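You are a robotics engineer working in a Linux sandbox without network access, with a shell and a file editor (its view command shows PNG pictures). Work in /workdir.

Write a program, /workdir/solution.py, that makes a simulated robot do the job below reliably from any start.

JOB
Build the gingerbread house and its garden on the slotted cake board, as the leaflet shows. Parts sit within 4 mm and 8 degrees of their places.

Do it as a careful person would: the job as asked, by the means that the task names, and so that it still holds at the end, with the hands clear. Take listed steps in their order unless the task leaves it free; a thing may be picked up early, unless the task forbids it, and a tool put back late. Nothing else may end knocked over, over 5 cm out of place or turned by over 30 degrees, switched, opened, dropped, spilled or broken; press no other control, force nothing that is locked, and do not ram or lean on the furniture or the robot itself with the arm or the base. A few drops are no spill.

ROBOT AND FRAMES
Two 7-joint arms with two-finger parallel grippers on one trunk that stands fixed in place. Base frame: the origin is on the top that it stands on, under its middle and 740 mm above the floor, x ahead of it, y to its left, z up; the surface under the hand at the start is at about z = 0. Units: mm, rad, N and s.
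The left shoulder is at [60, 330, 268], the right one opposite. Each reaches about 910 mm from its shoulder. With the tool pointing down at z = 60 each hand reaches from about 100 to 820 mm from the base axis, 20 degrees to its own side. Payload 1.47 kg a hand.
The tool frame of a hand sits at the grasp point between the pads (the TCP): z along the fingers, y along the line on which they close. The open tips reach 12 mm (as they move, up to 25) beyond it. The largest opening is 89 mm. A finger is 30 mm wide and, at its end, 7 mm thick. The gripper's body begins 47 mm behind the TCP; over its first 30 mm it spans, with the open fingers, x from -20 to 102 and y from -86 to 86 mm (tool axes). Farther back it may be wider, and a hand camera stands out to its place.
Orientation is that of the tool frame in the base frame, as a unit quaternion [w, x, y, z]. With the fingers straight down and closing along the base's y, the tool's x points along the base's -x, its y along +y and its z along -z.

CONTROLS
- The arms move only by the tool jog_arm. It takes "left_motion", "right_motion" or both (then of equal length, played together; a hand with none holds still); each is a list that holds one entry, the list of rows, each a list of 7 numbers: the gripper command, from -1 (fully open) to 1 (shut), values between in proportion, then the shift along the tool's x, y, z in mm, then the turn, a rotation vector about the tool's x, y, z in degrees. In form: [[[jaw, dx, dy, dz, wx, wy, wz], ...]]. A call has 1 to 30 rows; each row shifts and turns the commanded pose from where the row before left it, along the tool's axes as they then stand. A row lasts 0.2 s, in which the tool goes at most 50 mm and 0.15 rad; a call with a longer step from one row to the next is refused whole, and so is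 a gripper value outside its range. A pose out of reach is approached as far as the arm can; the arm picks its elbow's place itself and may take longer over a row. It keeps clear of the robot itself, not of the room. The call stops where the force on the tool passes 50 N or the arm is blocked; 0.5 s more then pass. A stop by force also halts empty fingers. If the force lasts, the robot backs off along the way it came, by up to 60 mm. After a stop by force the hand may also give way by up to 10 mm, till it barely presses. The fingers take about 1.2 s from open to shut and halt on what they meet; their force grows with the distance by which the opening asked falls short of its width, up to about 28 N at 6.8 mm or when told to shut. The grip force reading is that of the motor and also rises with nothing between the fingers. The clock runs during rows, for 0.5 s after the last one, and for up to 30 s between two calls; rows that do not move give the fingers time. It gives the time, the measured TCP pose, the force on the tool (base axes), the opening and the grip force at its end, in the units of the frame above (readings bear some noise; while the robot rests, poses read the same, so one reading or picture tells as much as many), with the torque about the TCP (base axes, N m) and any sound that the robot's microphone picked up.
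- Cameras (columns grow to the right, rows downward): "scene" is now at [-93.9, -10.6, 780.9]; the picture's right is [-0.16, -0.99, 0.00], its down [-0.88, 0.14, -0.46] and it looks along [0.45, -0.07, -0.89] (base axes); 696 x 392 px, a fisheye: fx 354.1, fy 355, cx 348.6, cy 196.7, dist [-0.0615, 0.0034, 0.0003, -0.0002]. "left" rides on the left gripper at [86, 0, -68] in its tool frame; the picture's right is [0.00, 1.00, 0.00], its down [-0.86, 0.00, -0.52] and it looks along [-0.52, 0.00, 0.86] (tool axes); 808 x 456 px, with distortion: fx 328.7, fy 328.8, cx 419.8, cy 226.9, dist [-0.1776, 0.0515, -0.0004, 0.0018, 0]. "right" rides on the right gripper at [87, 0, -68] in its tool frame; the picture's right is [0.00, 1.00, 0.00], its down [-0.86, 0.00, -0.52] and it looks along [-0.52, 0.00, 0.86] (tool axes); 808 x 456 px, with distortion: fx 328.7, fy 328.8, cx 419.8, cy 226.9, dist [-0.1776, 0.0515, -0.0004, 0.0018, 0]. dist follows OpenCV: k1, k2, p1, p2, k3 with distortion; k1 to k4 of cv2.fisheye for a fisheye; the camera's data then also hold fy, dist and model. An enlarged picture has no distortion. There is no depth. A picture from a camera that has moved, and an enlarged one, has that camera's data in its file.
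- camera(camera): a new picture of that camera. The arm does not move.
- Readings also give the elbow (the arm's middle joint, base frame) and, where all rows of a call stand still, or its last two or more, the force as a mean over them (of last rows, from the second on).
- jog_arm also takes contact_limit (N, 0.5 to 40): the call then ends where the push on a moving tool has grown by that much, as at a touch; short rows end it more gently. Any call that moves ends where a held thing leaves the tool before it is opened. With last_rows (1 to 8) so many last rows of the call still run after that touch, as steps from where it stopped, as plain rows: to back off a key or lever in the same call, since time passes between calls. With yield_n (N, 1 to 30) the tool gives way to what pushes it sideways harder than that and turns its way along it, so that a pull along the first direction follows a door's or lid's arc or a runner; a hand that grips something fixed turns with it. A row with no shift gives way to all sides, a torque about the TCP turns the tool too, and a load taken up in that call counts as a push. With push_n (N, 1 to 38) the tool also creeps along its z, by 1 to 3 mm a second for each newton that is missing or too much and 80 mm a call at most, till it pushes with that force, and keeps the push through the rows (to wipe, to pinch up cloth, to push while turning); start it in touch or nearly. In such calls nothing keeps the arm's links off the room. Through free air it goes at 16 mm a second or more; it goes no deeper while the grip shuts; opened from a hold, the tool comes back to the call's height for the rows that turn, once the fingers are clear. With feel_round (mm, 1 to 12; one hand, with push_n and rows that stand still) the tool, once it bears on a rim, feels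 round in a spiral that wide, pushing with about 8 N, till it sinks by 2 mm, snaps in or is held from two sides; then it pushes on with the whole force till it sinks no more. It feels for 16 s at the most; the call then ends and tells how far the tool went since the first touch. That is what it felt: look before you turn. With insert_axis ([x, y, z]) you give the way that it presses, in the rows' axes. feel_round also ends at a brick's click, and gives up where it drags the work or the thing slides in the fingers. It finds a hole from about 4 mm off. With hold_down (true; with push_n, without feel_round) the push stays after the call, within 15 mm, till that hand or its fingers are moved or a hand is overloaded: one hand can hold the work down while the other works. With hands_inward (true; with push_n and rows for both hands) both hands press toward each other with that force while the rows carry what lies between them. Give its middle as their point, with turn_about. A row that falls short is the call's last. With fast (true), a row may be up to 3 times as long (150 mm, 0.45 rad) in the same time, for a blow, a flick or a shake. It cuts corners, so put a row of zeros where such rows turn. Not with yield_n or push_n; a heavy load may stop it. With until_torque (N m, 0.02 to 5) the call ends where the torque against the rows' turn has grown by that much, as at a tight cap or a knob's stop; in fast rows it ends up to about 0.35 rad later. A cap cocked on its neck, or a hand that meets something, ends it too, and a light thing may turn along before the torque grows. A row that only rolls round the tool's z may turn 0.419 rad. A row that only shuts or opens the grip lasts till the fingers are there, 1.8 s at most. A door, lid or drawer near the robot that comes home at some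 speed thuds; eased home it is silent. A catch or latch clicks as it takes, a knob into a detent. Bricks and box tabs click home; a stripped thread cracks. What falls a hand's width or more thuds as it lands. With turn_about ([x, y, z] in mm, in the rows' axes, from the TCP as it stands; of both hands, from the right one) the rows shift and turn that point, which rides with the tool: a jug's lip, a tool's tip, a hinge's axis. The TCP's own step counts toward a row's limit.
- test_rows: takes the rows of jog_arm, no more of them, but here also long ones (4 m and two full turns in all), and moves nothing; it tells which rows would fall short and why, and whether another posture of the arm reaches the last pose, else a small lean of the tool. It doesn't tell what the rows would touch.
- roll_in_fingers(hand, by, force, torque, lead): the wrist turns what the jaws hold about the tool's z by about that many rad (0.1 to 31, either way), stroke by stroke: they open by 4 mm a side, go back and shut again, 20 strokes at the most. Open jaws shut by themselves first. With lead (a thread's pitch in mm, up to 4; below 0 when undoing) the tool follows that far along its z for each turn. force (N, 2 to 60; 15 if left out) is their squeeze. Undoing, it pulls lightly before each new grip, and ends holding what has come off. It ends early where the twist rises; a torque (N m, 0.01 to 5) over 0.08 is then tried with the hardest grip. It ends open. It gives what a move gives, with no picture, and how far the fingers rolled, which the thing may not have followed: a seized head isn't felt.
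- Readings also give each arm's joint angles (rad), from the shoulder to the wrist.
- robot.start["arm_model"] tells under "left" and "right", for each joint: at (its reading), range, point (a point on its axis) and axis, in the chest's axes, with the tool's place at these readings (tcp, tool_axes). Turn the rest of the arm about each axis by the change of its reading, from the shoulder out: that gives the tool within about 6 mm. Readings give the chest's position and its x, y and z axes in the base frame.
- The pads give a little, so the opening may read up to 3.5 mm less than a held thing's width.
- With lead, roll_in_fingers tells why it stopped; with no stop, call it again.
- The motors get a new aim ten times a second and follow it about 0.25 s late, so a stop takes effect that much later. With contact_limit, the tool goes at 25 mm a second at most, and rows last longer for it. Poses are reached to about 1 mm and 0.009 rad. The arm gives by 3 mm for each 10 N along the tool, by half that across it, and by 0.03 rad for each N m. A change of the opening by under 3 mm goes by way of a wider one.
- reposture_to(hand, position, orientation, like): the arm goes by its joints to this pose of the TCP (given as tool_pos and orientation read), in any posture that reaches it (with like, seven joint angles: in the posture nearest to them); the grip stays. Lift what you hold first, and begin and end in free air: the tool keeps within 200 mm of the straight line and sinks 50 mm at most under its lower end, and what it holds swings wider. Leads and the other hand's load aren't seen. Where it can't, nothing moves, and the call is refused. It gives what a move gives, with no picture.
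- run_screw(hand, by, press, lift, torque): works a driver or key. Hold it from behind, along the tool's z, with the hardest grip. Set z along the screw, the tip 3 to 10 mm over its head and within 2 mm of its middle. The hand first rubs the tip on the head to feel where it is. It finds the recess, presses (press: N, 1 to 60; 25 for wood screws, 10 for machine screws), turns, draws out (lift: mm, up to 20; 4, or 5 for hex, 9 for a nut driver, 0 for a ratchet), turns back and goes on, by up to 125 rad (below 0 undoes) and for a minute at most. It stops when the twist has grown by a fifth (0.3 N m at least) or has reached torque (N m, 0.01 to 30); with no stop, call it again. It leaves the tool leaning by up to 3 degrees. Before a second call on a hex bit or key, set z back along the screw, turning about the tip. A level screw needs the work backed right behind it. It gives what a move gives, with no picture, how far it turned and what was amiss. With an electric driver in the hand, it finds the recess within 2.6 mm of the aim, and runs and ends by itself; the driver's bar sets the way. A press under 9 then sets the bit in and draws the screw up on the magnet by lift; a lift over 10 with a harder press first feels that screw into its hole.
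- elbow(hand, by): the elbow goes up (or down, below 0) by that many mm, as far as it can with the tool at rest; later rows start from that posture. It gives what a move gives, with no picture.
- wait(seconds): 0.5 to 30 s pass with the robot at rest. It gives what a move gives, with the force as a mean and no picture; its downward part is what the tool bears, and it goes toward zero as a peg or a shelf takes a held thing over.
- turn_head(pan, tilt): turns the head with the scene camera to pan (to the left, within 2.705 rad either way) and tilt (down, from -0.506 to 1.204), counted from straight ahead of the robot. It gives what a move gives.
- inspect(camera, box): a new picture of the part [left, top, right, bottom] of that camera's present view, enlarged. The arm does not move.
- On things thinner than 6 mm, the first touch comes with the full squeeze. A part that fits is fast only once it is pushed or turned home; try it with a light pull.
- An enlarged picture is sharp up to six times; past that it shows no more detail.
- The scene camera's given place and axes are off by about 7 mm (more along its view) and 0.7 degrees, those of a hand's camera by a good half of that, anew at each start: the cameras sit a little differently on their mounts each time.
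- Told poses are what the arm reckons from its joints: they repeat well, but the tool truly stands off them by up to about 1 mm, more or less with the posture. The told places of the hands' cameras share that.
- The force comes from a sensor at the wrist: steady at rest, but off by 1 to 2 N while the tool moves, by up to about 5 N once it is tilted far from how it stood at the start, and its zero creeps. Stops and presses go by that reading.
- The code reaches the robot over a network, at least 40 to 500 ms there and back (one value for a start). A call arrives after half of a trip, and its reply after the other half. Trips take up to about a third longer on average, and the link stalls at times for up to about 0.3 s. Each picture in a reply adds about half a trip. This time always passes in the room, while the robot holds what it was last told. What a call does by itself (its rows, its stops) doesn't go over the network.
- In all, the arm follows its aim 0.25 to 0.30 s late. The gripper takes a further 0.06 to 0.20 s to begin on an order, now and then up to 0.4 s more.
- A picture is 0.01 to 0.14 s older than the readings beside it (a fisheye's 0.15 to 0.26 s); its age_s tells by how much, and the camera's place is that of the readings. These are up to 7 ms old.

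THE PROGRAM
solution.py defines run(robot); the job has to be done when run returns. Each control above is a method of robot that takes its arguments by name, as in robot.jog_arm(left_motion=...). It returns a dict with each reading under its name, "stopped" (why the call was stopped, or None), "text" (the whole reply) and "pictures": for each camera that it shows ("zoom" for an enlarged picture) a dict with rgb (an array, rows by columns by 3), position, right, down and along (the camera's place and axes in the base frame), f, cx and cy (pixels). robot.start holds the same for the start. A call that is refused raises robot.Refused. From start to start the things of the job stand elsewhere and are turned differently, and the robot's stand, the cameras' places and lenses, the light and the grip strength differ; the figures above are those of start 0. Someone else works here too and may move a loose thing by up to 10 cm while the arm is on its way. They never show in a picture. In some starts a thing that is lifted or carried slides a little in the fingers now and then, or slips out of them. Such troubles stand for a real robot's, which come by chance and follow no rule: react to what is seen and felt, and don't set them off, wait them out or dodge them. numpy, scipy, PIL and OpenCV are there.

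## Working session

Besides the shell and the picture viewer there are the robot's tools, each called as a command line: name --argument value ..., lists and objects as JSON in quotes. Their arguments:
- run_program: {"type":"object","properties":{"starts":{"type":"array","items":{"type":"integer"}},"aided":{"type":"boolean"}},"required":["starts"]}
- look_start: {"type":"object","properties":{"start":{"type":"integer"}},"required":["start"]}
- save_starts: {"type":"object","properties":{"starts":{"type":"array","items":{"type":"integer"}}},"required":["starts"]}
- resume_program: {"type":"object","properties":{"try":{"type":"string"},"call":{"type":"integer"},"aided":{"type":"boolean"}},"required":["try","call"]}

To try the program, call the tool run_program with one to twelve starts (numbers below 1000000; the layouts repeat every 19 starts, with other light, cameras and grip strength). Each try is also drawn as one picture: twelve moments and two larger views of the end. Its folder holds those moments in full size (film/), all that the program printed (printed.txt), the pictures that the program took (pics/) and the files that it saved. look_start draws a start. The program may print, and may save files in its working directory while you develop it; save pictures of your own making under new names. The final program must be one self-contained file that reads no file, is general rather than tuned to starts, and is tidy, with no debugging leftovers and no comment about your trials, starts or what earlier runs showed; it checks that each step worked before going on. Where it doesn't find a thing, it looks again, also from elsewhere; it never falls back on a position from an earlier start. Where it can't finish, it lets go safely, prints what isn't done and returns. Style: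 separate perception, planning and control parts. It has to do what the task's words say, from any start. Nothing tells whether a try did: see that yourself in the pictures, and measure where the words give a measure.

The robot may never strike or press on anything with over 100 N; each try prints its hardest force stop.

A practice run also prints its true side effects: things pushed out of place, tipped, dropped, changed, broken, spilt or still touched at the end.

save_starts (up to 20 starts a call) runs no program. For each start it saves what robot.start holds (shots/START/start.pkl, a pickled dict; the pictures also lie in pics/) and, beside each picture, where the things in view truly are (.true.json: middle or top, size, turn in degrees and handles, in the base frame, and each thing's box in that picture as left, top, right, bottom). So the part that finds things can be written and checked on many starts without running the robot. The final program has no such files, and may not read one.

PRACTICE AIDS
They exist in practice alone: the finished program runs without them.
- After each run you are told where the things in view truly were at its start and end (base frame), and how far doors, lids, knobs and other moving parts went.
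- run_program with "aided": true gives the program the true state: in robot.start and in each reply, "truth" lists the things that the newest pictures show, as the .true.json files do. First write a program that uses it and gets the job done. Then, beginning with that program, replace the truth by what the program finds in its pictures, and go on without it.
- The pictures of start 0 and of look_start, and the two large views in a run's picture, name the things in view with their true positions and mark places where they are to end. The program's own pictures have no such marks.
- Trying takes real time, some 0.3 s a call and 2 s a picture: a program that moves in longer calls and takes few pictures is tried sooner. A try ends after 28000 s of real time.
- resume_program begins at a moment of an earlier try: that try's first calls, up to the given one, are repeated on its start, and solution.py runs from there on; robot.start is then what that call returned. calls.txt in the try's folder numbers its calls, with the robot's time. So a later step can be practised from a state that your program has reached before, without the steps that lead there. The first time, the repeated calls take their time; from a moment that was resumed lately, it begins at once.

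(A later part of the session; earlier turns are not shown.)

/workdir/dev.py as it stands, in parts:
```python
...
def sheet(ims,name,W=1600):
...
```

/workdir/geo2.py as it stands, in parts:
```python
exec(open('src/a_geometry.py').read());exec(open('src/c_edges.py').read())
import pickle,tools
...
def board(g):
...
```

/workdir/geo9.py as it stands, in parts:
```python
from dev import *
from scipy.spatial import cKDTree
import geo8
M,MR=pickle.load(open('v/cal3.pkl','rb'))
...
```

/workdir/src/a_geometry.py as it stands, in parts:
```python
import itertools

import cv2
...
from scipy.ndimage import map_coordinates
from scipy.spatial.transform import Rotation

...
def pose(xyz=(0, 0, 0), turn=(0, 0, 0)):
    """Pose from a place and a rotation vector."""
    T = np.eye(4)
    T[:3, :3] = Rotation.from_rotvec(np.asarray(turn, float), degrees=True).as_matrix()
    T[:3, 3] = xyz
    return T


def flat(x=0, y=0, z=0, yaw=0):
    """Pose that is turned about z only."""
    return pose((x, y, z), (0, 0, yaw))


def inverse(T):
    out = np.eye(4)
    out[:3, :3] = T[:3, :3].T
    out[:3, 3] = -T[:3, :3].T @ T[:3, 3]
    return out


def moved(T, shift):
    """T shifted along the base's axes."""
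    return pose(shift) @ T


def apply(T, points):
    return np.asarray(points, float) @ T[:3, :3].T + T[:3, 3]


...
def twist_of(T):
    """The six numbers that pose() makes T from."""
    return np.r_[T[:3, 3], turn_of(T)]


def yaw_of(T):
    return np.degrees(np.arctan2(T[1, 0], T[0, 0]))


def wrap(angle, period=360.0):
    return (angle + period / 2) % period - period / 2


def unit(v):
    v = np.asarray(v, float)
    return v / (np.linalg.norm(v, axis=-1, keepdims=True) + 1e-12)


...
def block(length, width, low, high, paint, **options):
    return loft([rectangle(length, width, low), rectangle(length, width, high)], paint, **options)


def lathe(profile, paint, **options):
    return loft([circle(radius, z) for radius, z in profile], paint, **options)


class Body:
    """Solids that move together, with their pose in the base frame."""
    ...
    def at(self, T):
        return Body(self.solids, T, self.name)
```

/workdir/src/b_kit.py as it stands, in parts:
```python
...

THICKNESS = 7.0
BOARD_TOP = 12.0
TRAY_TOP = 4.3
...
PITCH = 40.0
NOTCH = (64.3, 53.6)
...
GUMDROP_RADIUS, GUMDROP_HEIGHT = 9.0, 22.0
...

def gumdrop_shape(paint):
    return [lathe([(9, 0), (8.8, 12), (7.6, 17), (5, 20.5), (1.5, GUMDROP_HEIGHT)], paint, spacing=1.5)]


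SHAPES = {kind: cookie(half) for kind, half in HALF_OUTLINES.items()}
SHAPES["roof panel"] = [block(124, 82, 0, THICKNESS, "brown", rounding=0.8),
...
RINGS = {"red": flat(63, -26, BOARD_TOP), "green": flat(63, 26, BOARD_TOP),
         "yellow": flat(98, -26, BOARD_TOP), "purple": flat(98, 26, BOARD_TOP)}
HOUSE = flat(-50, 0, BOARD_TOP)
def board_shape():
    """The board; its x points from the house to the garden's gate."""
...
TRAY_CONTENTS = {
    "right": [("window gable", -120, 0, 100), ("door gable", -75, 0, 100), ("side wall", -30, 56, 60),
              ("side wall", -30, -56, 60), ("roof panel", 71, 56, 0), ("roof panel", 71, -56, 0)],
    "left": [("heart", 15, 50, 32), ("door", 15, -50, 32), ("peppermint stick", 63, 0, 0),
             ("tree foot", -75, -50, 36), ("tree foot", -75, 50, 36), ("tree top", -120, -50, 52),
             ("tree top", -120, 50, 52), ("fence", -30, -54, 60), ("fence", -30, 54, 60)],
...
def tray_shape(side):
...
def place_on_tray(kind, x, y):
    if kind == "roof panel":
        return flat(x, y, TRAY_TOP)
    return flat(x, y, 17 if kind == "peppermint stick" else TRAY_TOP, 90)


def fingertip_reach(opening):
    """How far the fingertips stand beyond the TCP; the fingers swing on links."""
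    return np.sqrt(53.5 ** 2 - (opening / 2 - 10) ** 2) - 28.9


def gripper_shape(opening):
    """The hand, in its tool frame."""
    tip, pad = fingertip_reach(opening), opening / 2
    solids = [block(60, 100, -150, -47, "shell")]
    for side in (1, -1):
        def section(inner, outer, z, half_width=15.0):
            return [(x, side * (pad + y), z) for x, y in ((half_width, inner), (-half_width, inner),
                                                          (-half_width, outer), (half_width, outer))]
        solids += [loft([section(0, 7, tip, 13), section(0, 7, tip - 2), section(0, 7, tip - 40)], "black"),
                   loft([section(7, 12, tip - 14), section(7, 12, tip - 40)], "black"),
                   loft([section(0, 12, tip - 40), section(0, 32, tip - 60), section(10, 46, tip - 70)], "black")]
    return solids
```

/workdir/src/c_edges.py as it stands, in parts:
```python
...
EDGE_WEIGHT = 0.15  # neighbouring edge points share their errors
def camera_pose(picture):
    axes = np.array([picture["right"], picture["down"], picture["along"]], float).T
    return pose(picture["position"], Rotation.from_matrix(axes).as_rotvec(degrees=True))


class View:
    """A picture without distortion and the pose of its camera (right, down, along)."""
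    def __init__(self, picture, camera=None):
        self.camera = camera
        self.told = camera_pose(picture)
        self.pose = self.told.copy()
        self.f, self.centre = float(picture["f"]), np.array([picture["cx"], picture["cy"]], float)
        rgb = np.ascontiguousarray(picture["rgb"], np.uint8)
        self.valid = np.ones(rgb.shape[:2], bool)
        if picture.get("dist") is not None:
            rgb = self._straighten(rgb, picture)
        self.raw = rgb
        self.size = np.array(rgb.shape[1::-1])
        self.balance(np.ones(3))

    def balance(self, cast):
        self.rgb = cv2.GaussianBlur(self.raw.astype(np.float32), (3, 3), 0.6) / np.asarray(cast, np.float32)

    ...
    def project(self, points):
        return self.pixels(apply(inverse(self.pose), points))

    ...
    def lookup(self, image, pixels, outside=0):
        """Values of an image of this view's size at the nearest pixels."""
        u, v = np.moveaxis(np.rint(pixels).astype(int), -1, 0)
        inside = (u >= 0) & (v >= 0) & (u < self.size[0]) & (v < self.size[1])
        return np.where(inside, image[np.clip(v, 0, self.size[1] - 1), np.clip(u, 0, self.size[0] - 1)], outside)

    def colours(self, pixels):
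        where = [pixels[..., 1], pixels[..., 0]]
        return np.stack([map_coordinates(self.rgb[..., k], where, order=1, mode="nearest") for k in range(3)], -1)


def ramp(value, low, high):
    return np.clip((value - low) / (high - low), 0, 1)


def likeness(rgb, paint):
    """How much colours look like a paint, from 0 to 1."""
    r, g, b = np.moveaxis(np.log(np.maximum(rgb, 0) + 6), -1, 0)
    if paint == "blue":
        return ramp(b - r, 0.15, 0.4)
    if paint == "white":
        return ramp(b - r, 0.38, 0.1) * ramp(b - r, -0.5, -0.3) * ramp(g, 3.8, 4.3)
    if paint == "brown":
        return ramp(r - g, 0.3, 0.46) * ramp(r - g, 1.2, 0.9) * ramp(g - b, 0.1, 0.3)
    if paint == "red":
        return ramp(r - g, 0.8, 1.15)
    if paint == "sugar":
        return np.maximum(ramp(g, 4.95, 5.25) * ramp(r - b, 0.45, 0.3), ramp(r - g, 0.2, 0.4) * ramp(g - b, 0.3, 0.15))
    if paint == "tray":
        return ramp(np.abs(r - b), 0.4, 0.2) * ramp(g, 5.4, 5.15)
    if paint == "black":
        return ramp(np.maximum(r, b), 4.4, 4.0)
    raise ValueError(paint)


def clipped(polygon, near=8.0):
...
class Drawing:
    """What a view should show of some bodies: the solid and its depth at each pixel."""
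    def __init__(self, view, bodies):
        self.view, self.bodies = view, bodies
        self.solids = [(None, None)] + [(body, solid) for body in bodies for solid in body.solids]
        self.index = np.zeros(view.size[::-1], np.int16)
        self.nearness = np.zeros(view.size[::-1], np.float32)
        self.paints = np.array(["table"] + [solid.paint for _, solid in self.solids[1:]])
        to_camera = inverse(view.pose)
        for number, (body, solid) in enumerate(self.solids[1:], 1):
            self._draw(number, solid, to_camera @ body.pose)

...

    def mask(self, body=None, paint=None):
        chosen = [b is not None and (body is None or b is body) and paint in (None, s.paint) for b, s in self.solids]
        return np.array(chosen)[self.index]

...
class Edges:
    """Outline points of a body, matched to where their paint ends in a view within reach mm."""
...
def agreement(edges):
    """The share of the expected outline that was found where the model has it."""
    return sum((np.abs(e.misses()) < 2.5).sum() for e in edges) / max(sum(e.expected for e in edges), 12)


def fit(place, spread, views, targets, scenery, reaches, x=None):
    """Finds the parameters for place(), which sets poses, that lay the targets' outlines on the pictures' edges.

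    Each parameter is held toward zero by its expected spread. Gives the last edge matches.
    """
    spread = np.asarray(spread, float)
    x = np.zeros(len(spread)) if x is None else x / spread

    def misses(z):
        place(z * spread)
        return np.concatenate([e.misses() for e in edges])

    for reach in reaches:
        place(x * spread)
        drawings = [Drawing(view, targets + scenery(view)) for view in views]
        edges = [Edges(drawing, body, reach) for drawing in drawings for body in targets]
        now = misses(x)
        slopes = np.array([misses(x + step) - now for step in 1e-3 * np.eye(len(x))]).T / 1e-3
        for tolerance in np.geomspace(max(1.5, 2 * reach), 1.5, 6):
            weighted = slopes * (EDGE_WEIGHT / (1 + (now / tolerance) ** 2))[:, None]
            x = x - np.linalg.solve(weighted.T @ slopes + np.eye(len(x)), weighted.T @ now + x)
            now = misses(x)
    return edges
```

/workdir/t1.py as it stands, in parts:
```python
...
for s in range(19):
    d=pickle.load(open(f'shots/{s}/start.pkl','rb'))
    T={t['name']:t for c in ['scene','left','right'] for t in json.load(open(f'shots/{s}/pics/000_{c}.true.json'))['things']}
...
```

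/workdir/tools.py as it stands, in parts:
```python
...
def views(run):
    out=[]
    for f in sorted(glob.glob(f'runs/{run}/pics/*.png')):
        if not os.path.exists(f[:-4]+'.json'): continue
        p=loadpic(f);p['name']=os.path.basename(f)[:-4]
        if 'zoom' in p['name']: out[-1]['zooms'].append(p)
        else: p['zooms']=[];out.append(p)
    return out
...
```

View /workdir/runs/008_start0/film.png

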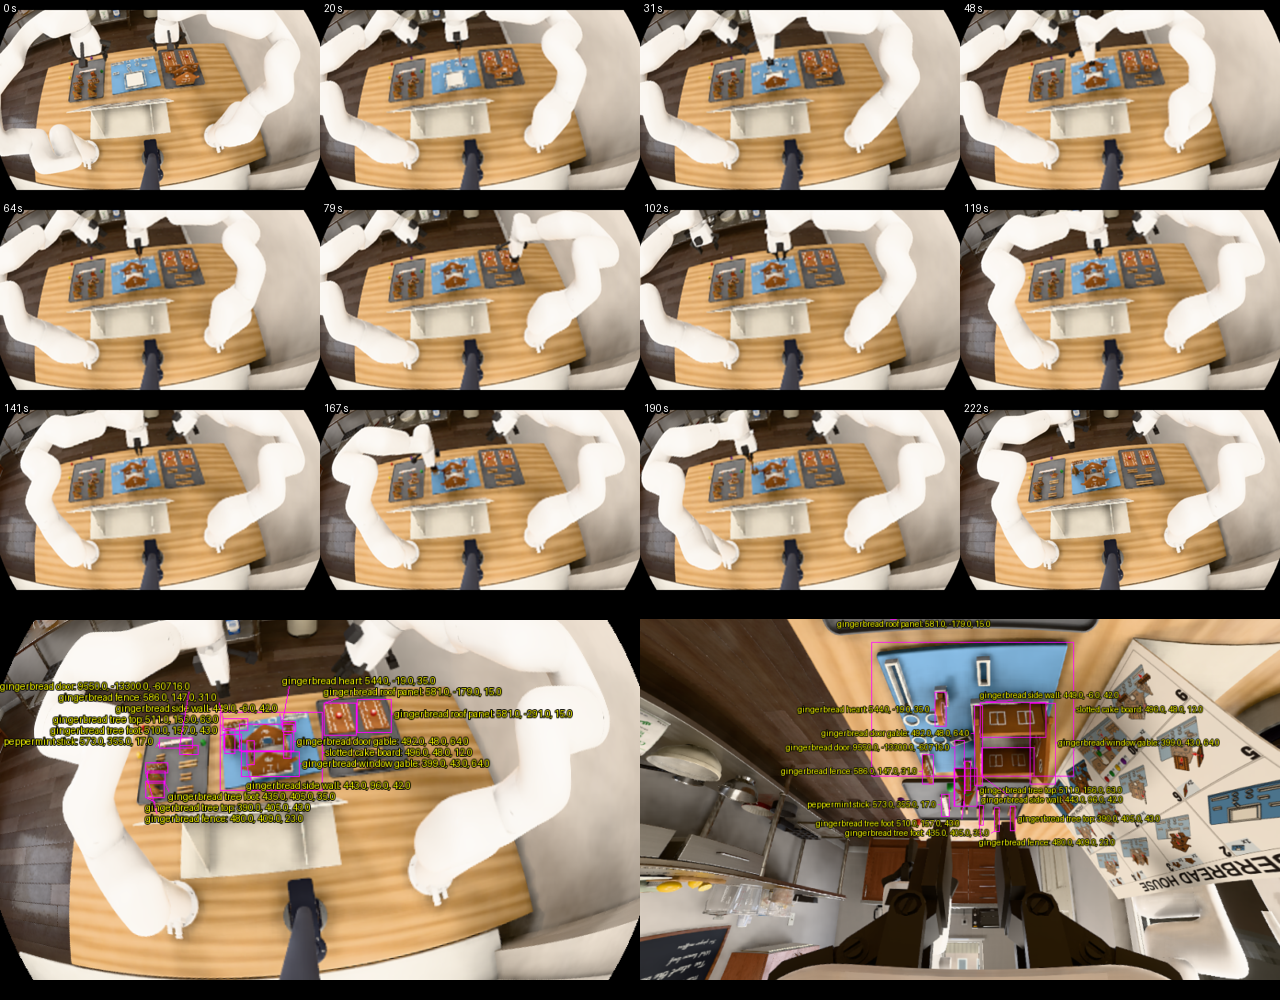

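View /workdir/v/leaf1.png

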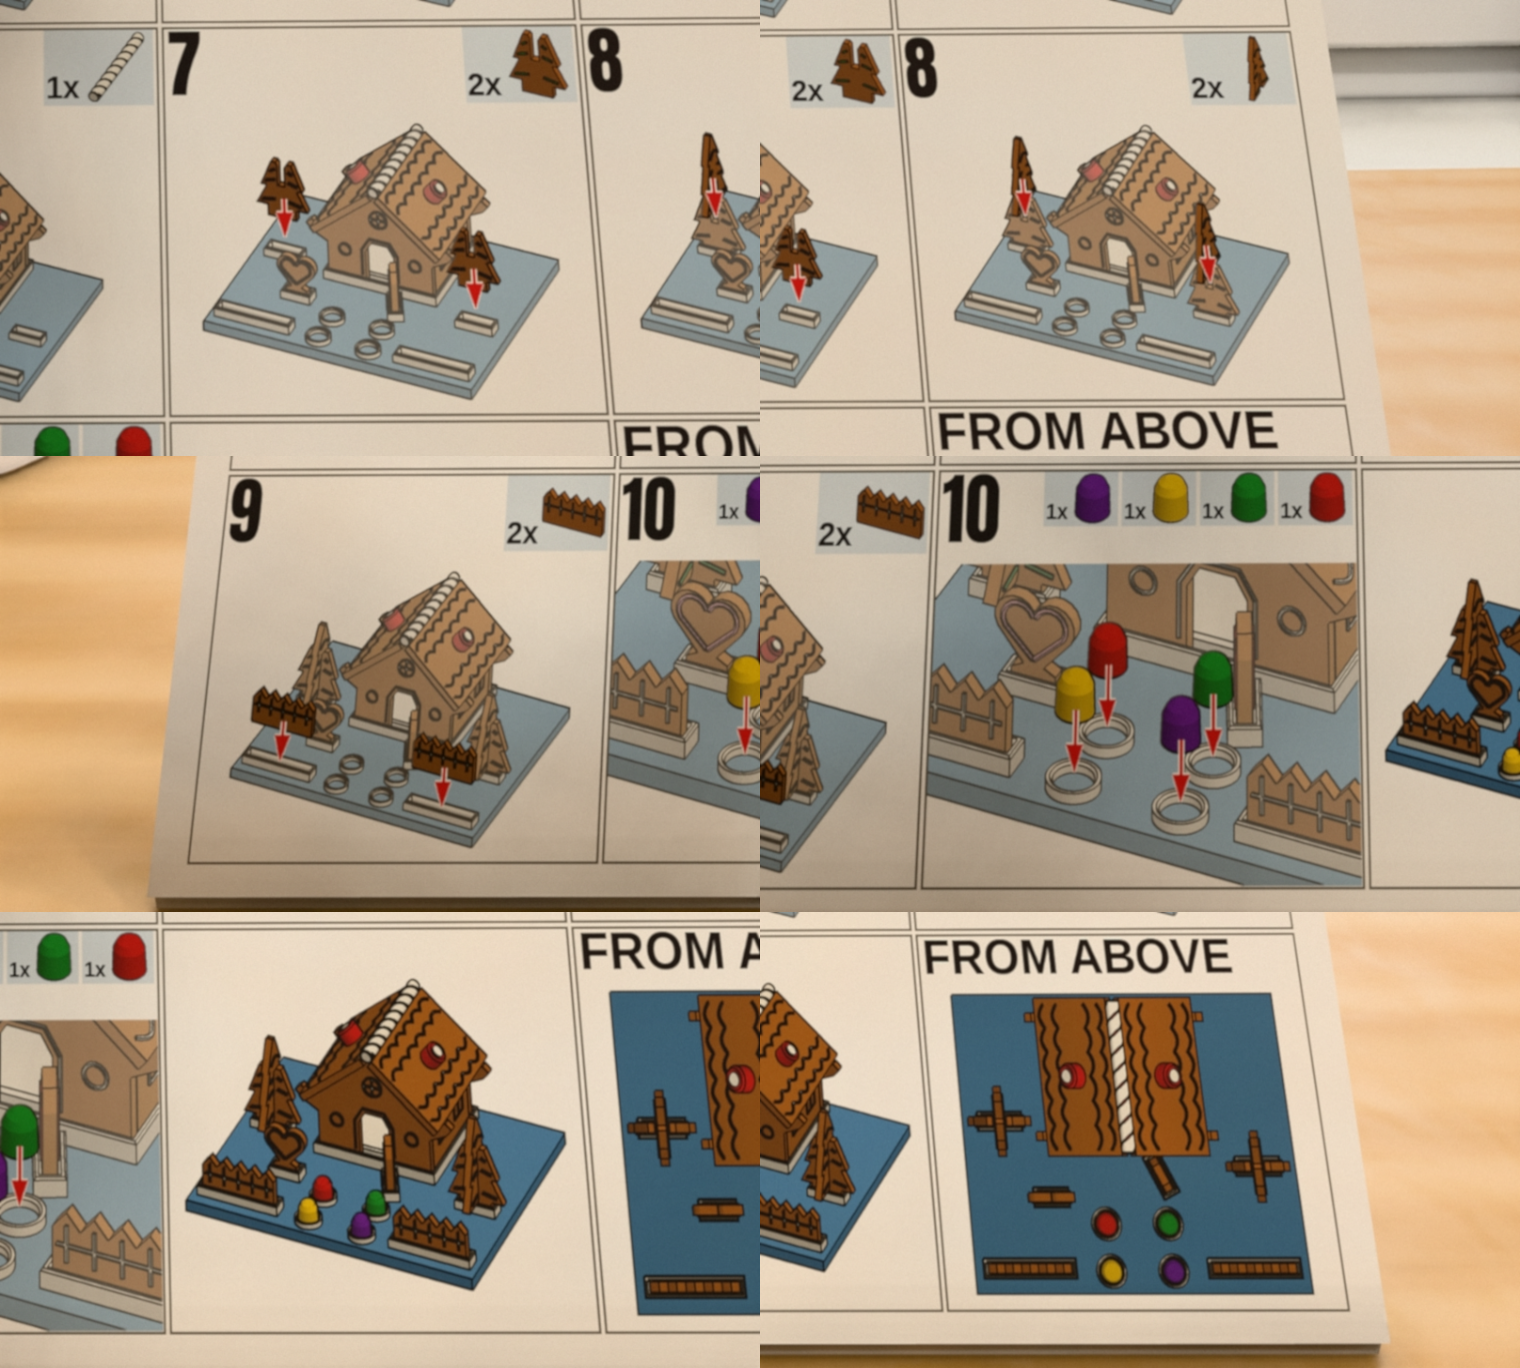

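```bash
cd /workdir && cat > /tmp/a.py <<'E'
import sys;sys.path.insert(0,'/workdir')
from dev import *
ims=[cv2.imread(f'runs/008_start0/pics/{n}.png')[:,:,::-1] for n in ['006_right','014_right','083_left','091_left','118_left','160_left']]
sheet(ims,'s',1620)
E
python3 /tmp/a.py
```

```text
(no output)
```

View /workdir/v/s.png

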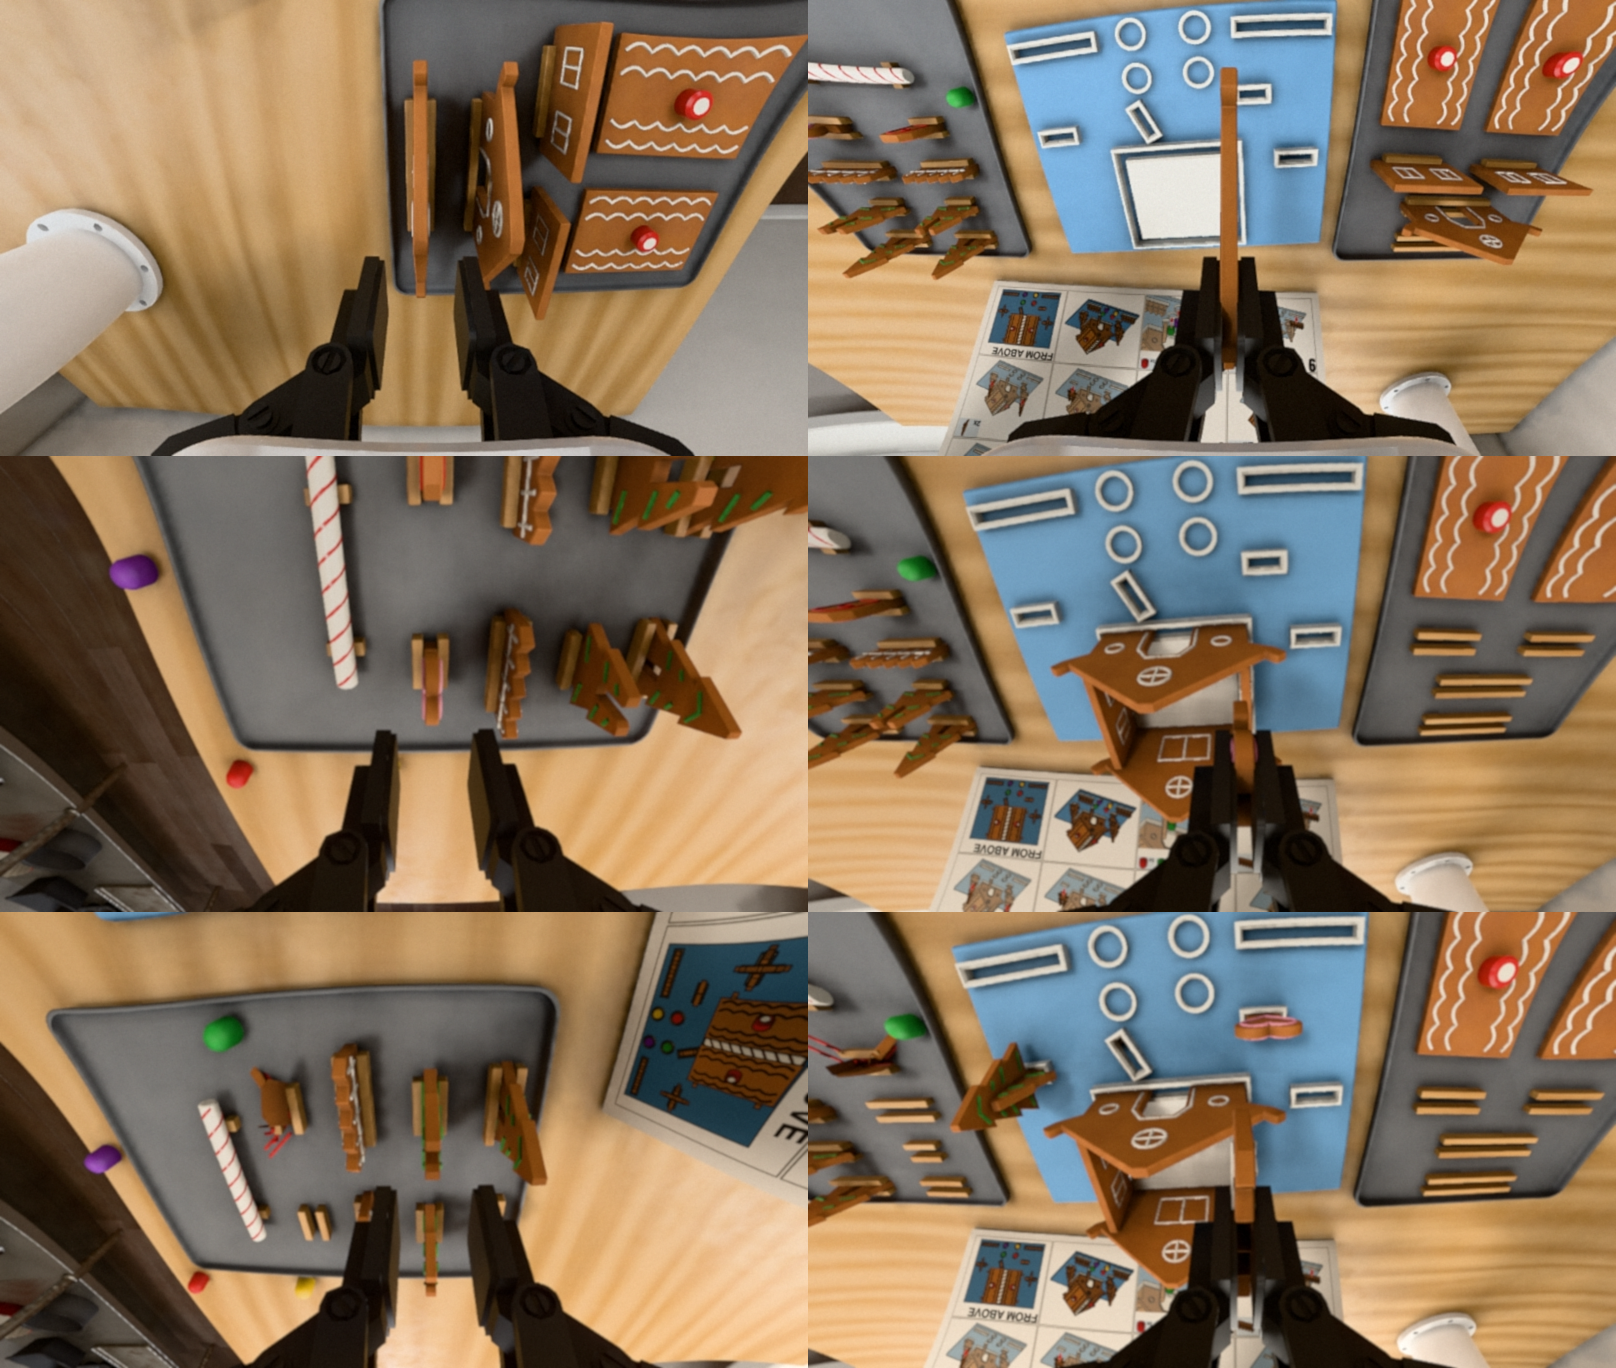

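```bash
cd /workdir && cat > /tmp/a.py <<'E'
import sys;sys.path.insert(0,'/workdir')
from dev import *
st=pickle.load(open('v/stats.pkl','rb'))
for paint in ['white','blue','brown','tray','wood','red','sugar','table']:
    rows=[]
    for k,r in st.items():
        c=r[paint]
        if len(c)<15: continue
        l=np.log(c/r['cast']+6);f=np.c_[l[:,0]-l[:,1],l[:,1]-l[:,2],l[:,1]]
        rows.append(np.percentile(f,[10,50,90],axis=0))
    a=np.array(rows)
    print(paint,len(a))
    for j,n in enumerate(['r-g','g-b','g']): print('   ',n,'p10 min/med',a[:,0,j].min().round(2),np.median(a[:,0,j]).round(2),' med range',a[:,1,j].min().round(2),np.median(a[:,1,j]).round(2),a[:,1,j].max().round(2),' p90 med/max',np.median(a[:,2,j]).round(2),a[:,2,j].max().round(2))
print(np.array([r['cast'] for r in st.values()]).min(0),np.array([r['cast'] for r in st.values()]).max(0))
d=pickle.load(open('shots/0/start.pkl','rb'))
print(d['arm_model']['right']); print({k:(v if k!='rgb' else v.shape) for k,v in d['pictures']['scene'].items()})
for s in range(19):
    T={t['name']:t for c in ['scene','left','right'] for t in json.load(open(f'shots/{s}/pics/000_{c}.true.json'))['things']}
    b=T['slotted cake board'];print(s,b['centre'][:2],b['yaw']-90,T['gingerbread door gable']['centre'][:2],T['gingerbread door']['centre'][:2],end=' ; ')
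E
python3 /tmp/a.py
```

```text
white 37
    r-g p10 min/med -0.02 -0.01  med range 0.03 0.03 0.04  p90 med/max 0.04 0.14
    g-b p10 min/med 0.02 0.04  med range 0.07 0.08 0.08  p90 med/max 0.09 0.13
    g p10 min/med 4.51 4.97  med range 5.33 5.49 5.56  p90 med/max 5.51 5.56
blue 37
    r-g p10 min/med -0.39 -0.34  med range -0.36 -0.33 -0.24  p90 med/max -0.29 -0.19
    g-b p10 min/med -0.2 -0.18  med range -0.19 -0.17 -0.1  p90 med/max -0.15 -0.05
    g p10 min/med 4.77 5.01  med range 5.05 5.2 5.37  p90 med/max 5.24 5.43
brown 37
    r-g p10 min/med 0.15 0.22  med range 0.46 0.49 0.59  p90 med/max 0.58 0.69
    g-b p10 min/med 0.22 0.27  med range 0.67 0.77 0.91  p90 med/max 1.12 1.33
    g p10 min/med 3.84 4.13  med range 4.38 4.63 4.87  p90 med/max 4.96 5.22
tray 37
    r-g p10 min/med 0.0 0.02  med range 0.02 0.04 0.13  p90 med/max 0.19 0.39
    g-b p10 min/med 0.02 0.03  med range 0.03 0.05 0.12  p90 med/max 0.2 0.52
    g p10 min/med 3.01 4.02  med range 4.37 4.63 5.02  p90 med/max 4.8 5.12
wood 37
    r-g p10 min/med 0.27 0.3  med range 0.33 0.36 0.46  p90 med/max 0.46 0.56
    g-b p10 min/med 0.46 0.53  med range 0.67 0.75 0.97  p90 med/max 1.24 1.61
    g p10 min/med 3.65 4.0  med range 4.18 4.5 4.71  p90 med/max 4.83 5.13
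red 19
    r-g p10 min/med 0.04 0.13  med range 0.29 0.97 1.19  p90 med/max 1.69 1.85
    g-b p10 min/med 0.08 0.1  med range 0.16 0.22 0.29  p90 med/max 1.17 1.36
    g p10 min/med 3.03 3.24  med range 3.75 4.27 4.75  p90 med/max 5.39 5.53
sugar 18
    r-g p10 min/med 0.03 0.04  med range 0.05 0.09 0.09  p90 med/max 0.18 0.25
    g-b p10 min/med 0.06 0.07  med range 0.07 0.08 0.11  p90 med/max 0.09 0.14
    g p10 min/med 5.07 5.21  med range 5.28 5.4 5.52  p90 med/max 5.49 5.56
table 37
    r-g p10 min/med 0.0 0.24  med range 0.22 0.26 0.35  p90 med/max 0.29 0.39
    g-b p10 min/med 0.0 0.41  med range 0.38 0.46 0.53  p90 med/max 0.53 0.61
    g p10 min/med 1.79 5.07  med range 5.0 5.14 5.32  p90 med/max 5.21 5.39
[0.97 1.   0.96] [1.08 1.   1.08]
{'at': [0.72745, -0.13352, -0.22881, 2.1026, -0.03299, 1.16937, -2.62881], 'range': [[-3.05433, 3.05433], [-2.02458, 2.05949], [-3.05433, 3.05433], [-0.05236, 3.15905], [-3.05433, 3.05433], [-1.65806, 3.10669], [-3.05433, 3.05433]], 'point': [[60.0, -330.0, 0.0], [60.0, -330.0, 0.0], [30.9, -355.9, 290.4], [76.6, -331.1, 297.2], [378.9, -163.6, 234.6], [378.9, -163.6, 234.6], [445.1, -126.3, 137.6]], 'axis': [[0.0, 0.0, 1.0], [-0.6649, 0.7469, 0.0], [-0.0994, -0.0885, 0.9911], [-0.4797, 0.8769, 0.0302], [0.8018, 0.4521, -0.3909], [-0.4912, 0.871, -0.0002], [-0.0001, -0.0003, -1.0]], 'slides': [False, False, False, False, False, False, False], 'tcp': [445.1, -126.4, -12.2], 'tool_axes': [[-1.0, -0.0007, 0.0001], [-0.0007, 1.0, -0.0003], [-0.0001, -0.0003, -1.0]]}
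{'position': array([-93.9, -10.6, 780.9]), 'right': array([-0.16, -0.99,  0.  ]), 'down': array([-0.88,  0.14, -0.46]), 'along': array([ 0.45, -0.07, -0.89]), 'f': 354.1, 'cx': 348.6, 'cy': 196.7, 'fy': 355.0, 'dist': array([-0.06,  0.  ,  0.  , -0.  ]), 'model': 'fisheye', 'age_s': 0.173, 'rgb': (392, 696, 3)}
0 [496.0, 48.0] 3.0 [435.0, -235.0] [525.0, 305.0] ; 1 [535.0, -40.0] 0.0 [472.0, -338.0] [566.0, 205.0] ; 2 [519.0, 1.0] -4.0 [435.0, -285.0] [525.0, 255.0] ; 3 [549.0, -7.0] 1.0 [485.0, -285.0] [575.0, 255.0] ; 4 [493.0, -4.0] -1.0 [435.0, -285.0] [510.0, 243.0] ; 5 [539.0, -49.0] -1.0 [471.0, -340.0] [575.0, 205.0] ; 6 [499.0, 12.0] -4.0 [423.0, -280.0] [525.0, 255.0] ; 7 [560.0, -36.0] -4.0 [493.0, -339.0] [573.0, 206.0] ; 8 [535.0, -90.0] 0.0 [481.0, -386.0] [575.0, 155.0] ; 9 [497.0, -34.0] -4.0 [435.0, -335.0] [525.0, 205.0] ; 10 [580.0, -25.0] 1.0 [481.0, -304.0] [575.0, 205.0] ; 11 [538.0, 1.0] -1.0 [470.0, -286.0] [575.0, 255.0] ; 12 [551.0, 72.0] -2.0 [487.0, -221.0] [575.0, 305.0] ; 13 [493.0, 10.0] -3.0 [430.0, -274.0] [533.0, 245.0] ; 14 [568.0, -52.0] 0.0 [485.0, -335.0] [575.0, 205.0] ; 15 [508.0, 12.0] -4.0 [417.0, -275.0] [525.0, 255.0] ; 16 [514.0, 17.0] 5.0 [431.0, -273.0] [525.0, 255.0] ; 17 [455.0, -77.0] 2.0 [379.0, -358.0] [475.0, 155.0] ; 18 [532.0, -32.0] 0.0 [427.0, -348.0] [532.0, 200.0] ; 
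```

```bash
cd /workdir && cat > /tmp/a.py <<'E'
import sys;sys.path.insert(0,'/workdir')
from dev import *
ims=[]
for s in range(19):
    d=pickle.load(open(f'shots/{s}/start.pkl','rb'))
    v=View(d['pictures']['scene'],'scene')
    x,y=np.arange(820,40,-2.6),np.arange(600,-440,-2.6)
    g=np.stack(np.meshgrid(x,y,[5.],indexing='ij'),-1)[:,:,0]
    im=np.clip(v.colours(v.project(g)),0,255).astype(np.uint8).copy()
    cv2.putText(im,str(s),(5,20),0,.7,(255,0,0),2);ims.append(im)
sheet(ims,'s',1620)
E
python3 /tmp/a.py
```

```text
(no output)
```

View /workdir/v/s.png

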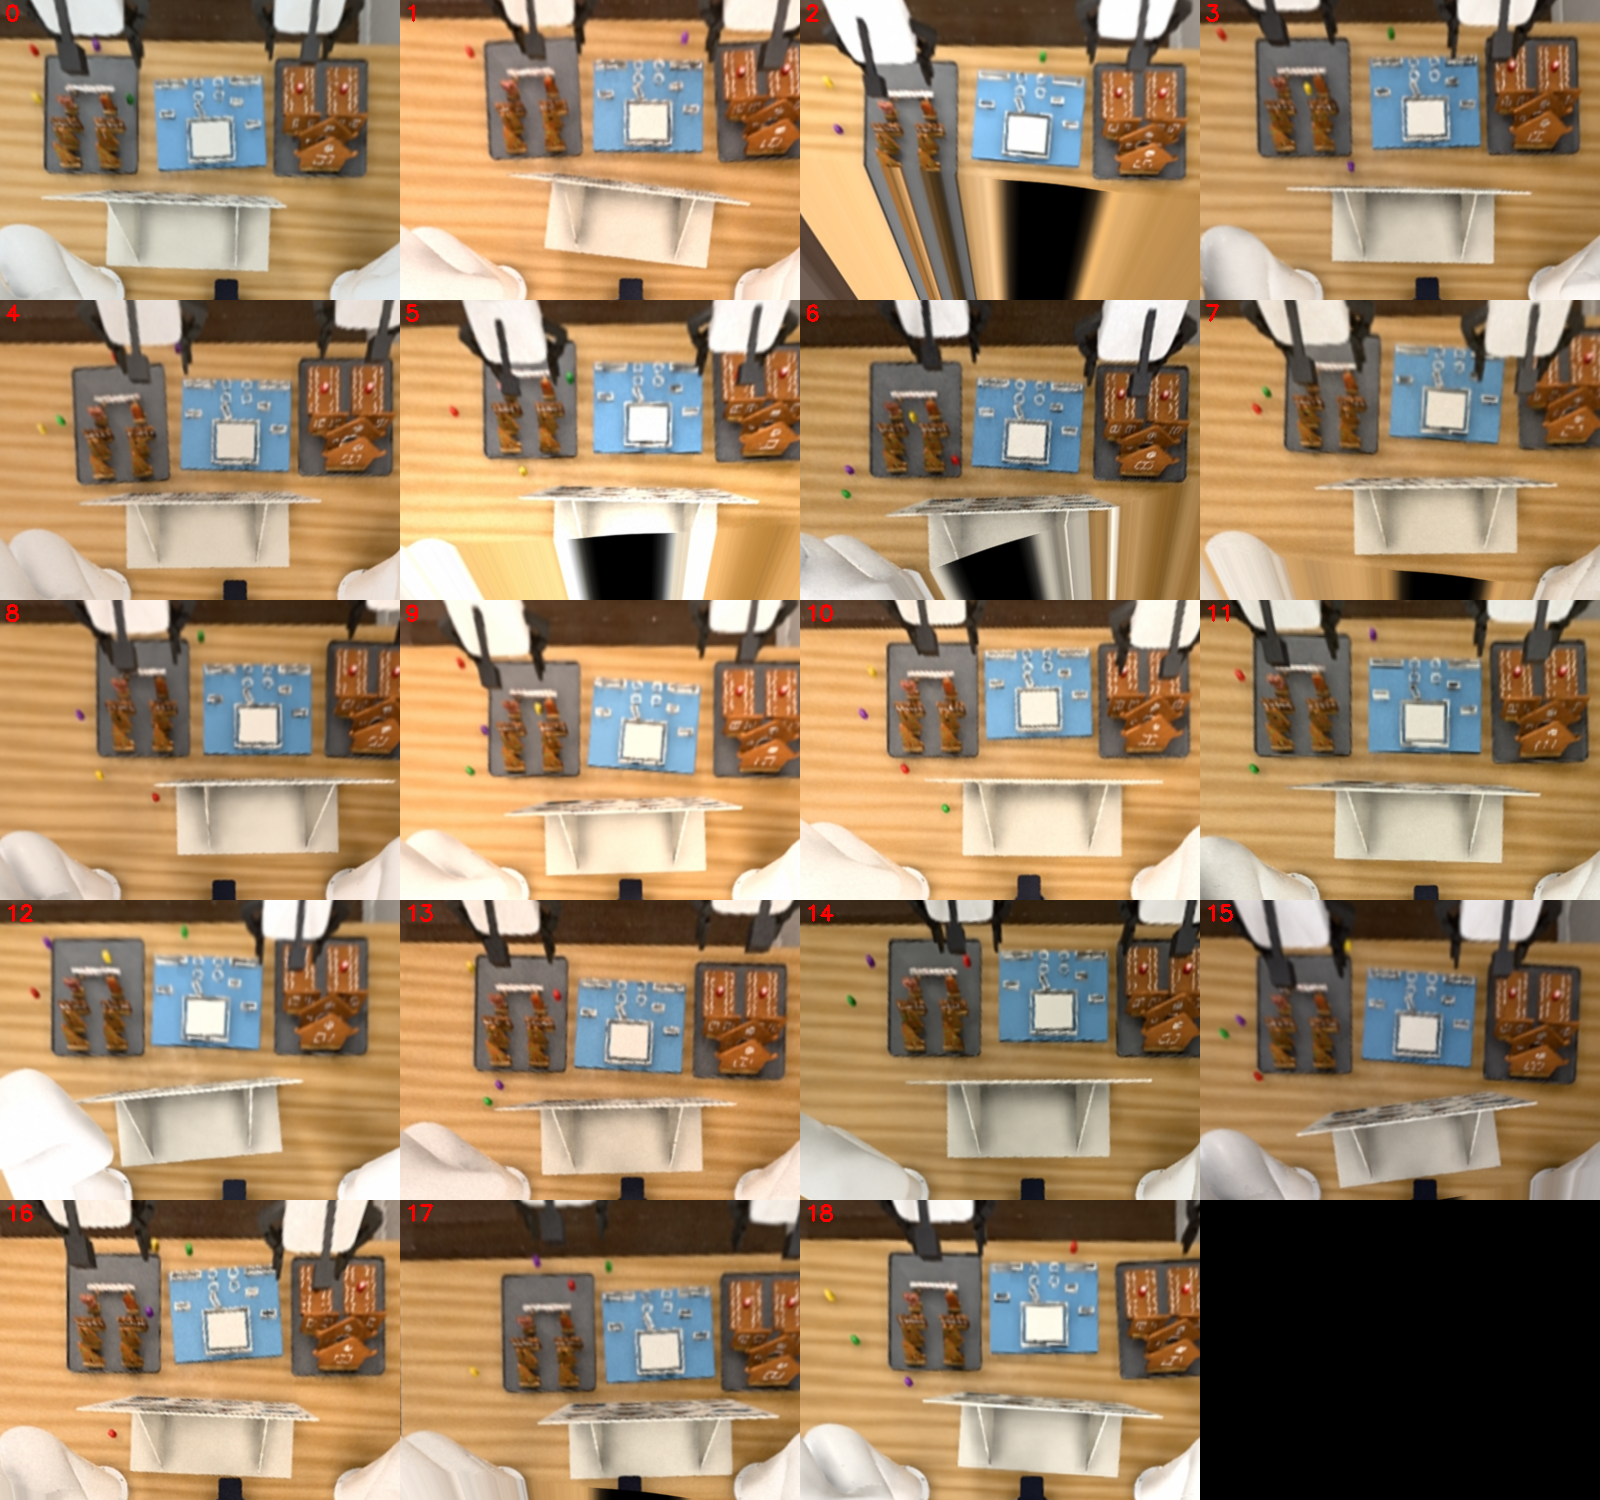

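```bash
cd /workdir && python3 - <<'E'
import re
def sub(f,a,b):
    s=open(f).read();assert a in s,(f,a);open(f,'w').write(s.replace(a,b))
sub('src/a_geometry.py','import itertools\n','import functools\nimport itertools\nfrom collections import namedtuple\n')
sub('src/a_geometry.py','from scipy.spatial.transform','from scipy.spatial import cKDTree\nfrom scipy.spatial.transform')
sub('src/a_geometry.py','''def apply(T, points):''','''def raised(T, height):
    return moved(T, (0, 0, height))


def apply(T, points):''')
sub('src/a_geometry.py','''def yaw_of(T):''','''def apart(A, B):
    """The distance and the angle between two poses."""
    twist = twist_of(inverse(A) @ B)
    return np.linalg.norm(twist[:3]), np.linalg.norm(twist[3:])


def yaw_of(T):''')
sub('src/b_kit.py','''def gumdrop_shape(paint):
    return [lathe([(9, 0), (8.8, 12), (7.6, 17), (5, 20.5), (1.5, GUMDROP_HEIGHT)], paint, spacing=1.5)]


''','')
sub('src/b_kit.py','''
SLOTS = ''','''GUMDROPS = {paint + " gumdrop": paint for paint in ("red", "green", "yellow", "purple")}
SHAPES.update({kind: [lathe([(9, 0), (8.8, 12), (7.6, 17), (5, 20.5), (1.5, 22)], paint, spacing=1.5)]
               for kind, paint in GUMDROPS.items()})

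SLOTS = ''')
sub('src/b_kit.py','''def fingertip_reach''','''def leaflet_shape():
    """The leaflet on its stand; it faces along x."""
    sheet = pose((92, 0, 0), (0, -25, 0))
    return ([block(185, 424, 0, 4, "paper", spacing=10)]
            + [block(4, 424, z, z + 30, "paper", at=sheet, spacing=10) for z in range(0, 300, 30)])


def fingertip_reach''')
sub('src/b_kit.py','def gripper_shape(opening):','@functools.lru_cache(maxsize=None)\ndef gripper_shape(opening):')
sub('src/c_edges.py','''        self.camera = camera
''','''        self.camera = camera
        self.hands = []
''')
sub('src/c_edges.py','''    if paint == "red":
        return ramp(r - g, 0.8, 1.15)
''','''    if paint == "red":
        return ramp(r - g, 0.8, 1.15) * ramp(r - b, 0.2, 0.5)
    if paint == "green":
        return ramp(g - r, 0.15, 0.5) * ramp(g - b, 0.1, 0.4)
    if paint == "yellow":
        return ramp(g - b, 0.65, 1.0) * ramp(r - g, 0.38, 0.24) * ramp(r - g, -0.2, -0.05)
    if paint == "purple":
        return ramp(b - g, 0.25, 0.6) * ramp(r - g, 0.1, 0.35)
    if paint == "paper":
        return ramp(np.abs(r - b), 0.5, 0.3) * ramp(g, 4.5, 4.9)
''')
sub('src/c_edges.py','''    if paint == "black":
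        return ramp(np.maximum(r, b), 4.4, 4.0)
''','')
sub('src/c_edges.py','''        self.view, self.bodies = view, bodies
''','''        self.view = view
        bodies = bodies + [hand.at(view.pose @ hand.pose) for hand in view.hands]
''')
s=open('src/c_edges.py').read()
s=s[:s.index('def fit(place')]+'''def adjust(place, spread, edges, x, tolerance):
    """Finds the parameters for place(), which sets poses, that lay outlines on their matched edges.

    Each parameter is held toward zero by its expected spread.
    """
    def misses(z):
        place(z * spread)
        return np.concatenate([e.misses() for e in edges])

    z = x / spread
    now = misses(z)
    slopes = np.array([misses(z + step) - now for step in 1e-3 * np.eye(len(z))]).T / 1e-3
    for allowed in np.geomspace(max(1.5, tolerance), 1.5, 6):
        weighted = slopes * (EDGE_WEIGHT / (1 + (now / allowed) ** 2))[:, None]
        z = z - np.linalg.solve(weighted.T @ slopes + np.eye(len(z)), weighted.T @ now + z)
        now = misses(z)
    return z * spread


def match_edges(views, targets, scenery, reach):
    bodies = targets + [body for body in scenery if body not in targets]
    return [Edges(drawing, body, reach) for drawing in (Drawing(view, bodies) for view in views) for body in targets]


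def fit(place, spread, views, targets, scenery, reaches, x=None):
    """Matches edges and adjusts in turn, within ever shorter reach. Gives the last matches."""
    spread = np.asarray(spread, float)
    x = np.zeros(len(spread)) if x is None else np.asarray(x, float)
    for reach in reaches:
        place(x)
        edges = match_edges(views, targets, scenery, reach)
        x = adjust(place, spread, edges, x, 2 * reach)
    return edges
'''
open('src/c_edges.py','w').write(s)
E
cat > src/d_find.py <<'E'


# ============================================================================
# Perception: finding things
# ============================================================================

MAP_STEP = 3.0
ICING = np.array([229.0, 221.0, 204.0])


def level_grid(z, centre, size):
    """Points over a patch of the level z; rows run along x."""
    x, y = (c + np.arange(-s / 2, s / 2, MAP_STEP) for c, s in zip(centre, size))
    return np.stack(np.meshgrid(x, y, [z], indexing="ij"), -1)[:, :, 0]


def match_pattern(view, grid, score, pattern, radius, yaws):
    """The pose at which pattern(x, y) best fits score(colours) over a grid, and how well, up to 1."""
    pixels, n = view.project(grid), int(radius / MAP_STEP)
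    field = np.pad((2 * score(view.colours(pixels)) - 1) * view.lookup(view.valid, pixels), n).astype(np.float32)
    x, y = np.meshgrid(*[np.arange(-n, n + 1) * MAP_STEP] * 2, indexing="ij")
    best = None, -1.0
    for yaw in yaws:
        c, s = np.cos(np.radians(yaw)), np.sin(np.radians(yaw))
        template = pattern(c * x + s * y, c * y - s * x).astype(np.float32)
        scores = cv2.matchTemplate(field, template, cv2.TM_CCORR) / np.abs(template).sum()
        i, j = np.unravel_index(scores.argmax(), scores.shape)
        if scores[i, j] > best[1]:
            best = flat(*grid[i, j, :2], 0, yaw), scores[i, j]
    return best


def plate_pattern(x, y, length, width, border, weight=1.0):
    """1 on a rectangle, -weight on a border around it."""
    beyond = np.maximum(np.abs(x) - length / 2, np.abs(y) - width / 2)
    return np.where(beyond < 0, 1.0, np.where(beyond < border, -weight, 0.0))


def find_board(view):
    """The board's rough pose, or None."""
    def pattern(x, y):
        return plate_pattern(x, y, 230, 280, 15) * np.where((np.abs(x + 50) < 54) & (np.abs(y) < 60), -1, 1)

    found, score = match_pattern(view, level_grid(BOARD_TOP, (520, 0), (760, 1000)), lambda rgb: likeness(rgb, "blue"),
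                                 pattern, 205, np.arange(-45, 46, 3))
    return found if score > 0.45 else None


def find_tray(view, near):
    """The rough pose of a tray near a place, or None."""
    found, score = match_pattern(view, level_grid(8, near[:2], (600, 540)),
                                 lambda rgb: np.maximum(likeness(rgb, "tray"), likeness(rgb, "brown")),
                                 lambda x, y: plate_pattern(x, y, 300, 240, 14, 3), 215, np.arange(-30, 31, 2))
    return found if score > 0.35 else None


def find_leaflet(view, near):
    """The pose of the leaflet's stand near a place, from behind, or None."""
    found, score = match_pattern(view, level_grid(4, near[:2], (480, 900)), lambda rgb: likeness(rgb, "paper"),
                                 lambda x, y: plate_pattern(x, y, 185, 424, 20, 2) * (x < 60), 260,
                                 np.arange(-24, 25, 1.5))
    return found if score > 0.5 else None


def find_gumdrop(kind, views, scenery):
    """Where the views agree on a gumdrop's blob of colour (x, y), or None."""
    grid = level_grid(13, (460, 0), (720, 1500))
    radius = np.hypot(*np.meshgrid(*[np.arange(-9, 10) * MAP_STEP] * 2))
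    disc, ring = radius < 7, np.abs(radius - 24) < 3
    blob = disc / disc.sum() - 1.5 * ring / ring.sum()
    votes, seen = np.zeros(grid.shape[:2]), np.zeros(grid.shape[:2])
    for view in views:
        taken = np.isin(Drawing(view, scenery).painted(), ("brown", "red", "paper", "black", "shell"))
        pixels = view.project(grid)
        free = view.lookup(view.valid & (cv2.dilate(taken.astype(np.uint8), np.ones((3, 3))) == 0), pixels)
        votes += np.maximum(cv2.filter2D(likeness(view.colours(pixels), GUMDROPS[kind]) * free * 1.0, -1, blob), 0)
        seen += free
    score = votes / (1 + 0.4 * cv2.blur(seen, (5, 5)))
    best = np.unravel_index(score.argmax(), score.shape)
    note("gumdrop", kind, grid[best][:2], score[best], seen[best])  # DEV
    return grid[best][:2] if score[best] > 0.3 else None


def colour_cast(view, board):
    """A camera's gains, from the white of the board."""
    white = cv2.erode(Drawing(view, [board]).mask(paint="white").astype(np.uint8), np.ones((7, 7))) & view.valid
    gains = np.median(view.raw[white > 0], 0) / ICING if white.sum() > 50 else np.ones(3)
    return gains / gains[1]


def shift_bodies(bodies, pivot, axes=range(6)):
    """place() for fit(): moves bodies together by the chosen twist components about a pivot."""
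    held = [inverse(pivot) @ body.pose for body in bodies]

    def place(x):
        twist = np.zeros(6)
        twist[list(axes)] = x
        for body, relative in zip(bodies, held):
            body.pose = pivot @ pose(twist[:3], twist[3:]) @ relative
    return place


def shift_view(view):
    """place() for fit(): moves a view's camera."""
    rest = view.pose.copy()

    def place(x):
        view.pose = rest @ pose(x[:3], x[3:])
    return place


def spreads(mm, degrees):
    return [mm] * 3 + [degrees] * 3


class Part(Body):
    """A part of the kit. Its name is its kind; step is set once it is built in."""

    def __init__(self, kind, at):
        super().__init__(SHAPES[kind], at, kind)
        self.step = None


class Scene:
    """What is known of the things on the table."""

    def __init__(self):
        self.board = Body(board_shape())
        self.leaflet = None
        self.trays = {}
        self.parts = []

    def bodies(self, but=None):
        known = [self.board, self.leaflet, *self.trays.values(), *self.parts]
        return [body for body in known if body is not None and body is not but]

    def ground(self, xy):
        """The height of what a thing would stand on."""
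        for body, top in [(self.board, BOARD_TOP)] + [(tray, TRAY_TOP) for tray in self.trays.values()]:
            if (np.abs(apply(inverse(body.pose), (*xy, 0))[:2]) < body.high[:2]).all():
                return top
        return 0.0

    def register(self, view):
        """Sets a view's camera right by the board. Gives how well the board fits."""
        return agreement(fit(shift_view(view), spreads(0.8, 0.12), [view], [self.board], self.bodies(), (2.5, 1.2)))

    def register_afresh(self, view):
        """The same for a camera that may be far off. Gives the board's edges in it, or None."""
        rough = find_board(view)
        if rough is None:
            return None
        seen = self.board.at(rough)
        fit(shift_bodies([seen], rough, (0, 1, 5)), (10, 10, 4), [view], [seen], [], (6, 3))
        view.pose = self.board.pose @ inverse(seen.pose) @ view.pose
        edges = fit(shift_view(view), spreads(4, 0.5), [view], [self.board], [], (3, 1.5, 1.2))
        note("afresh", view.camera, agreement(edges))  # DEV
        return edges if agreement(edges) > 0.35 else None

    def add_tray(self, side, views):
        """Finds a tray with its parts; the first view has to show it."""
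        rough = find_tray(views[0], apply(self.board.pose, (0, 300 * SIGNS[side], 0)))
        if rough is None:
            return False
        tray = Body(tray_shape(side), rough)
        group = [tray] + [Part(kind, rough @ place_on_tray(kind, x, y)) for kind, x, y, _ in TRAY_CONTENTS[side]]
        edges = fit(shift_bodies(group, rough, (0, 1, 5)), (10, 10, 4), views, group, self.bodies(), (8, 4, 2, 1.5))
        note("tray", side, tray.pose[:2, 3], yaw_of(tray.pose), agreement(edges),  # DEV
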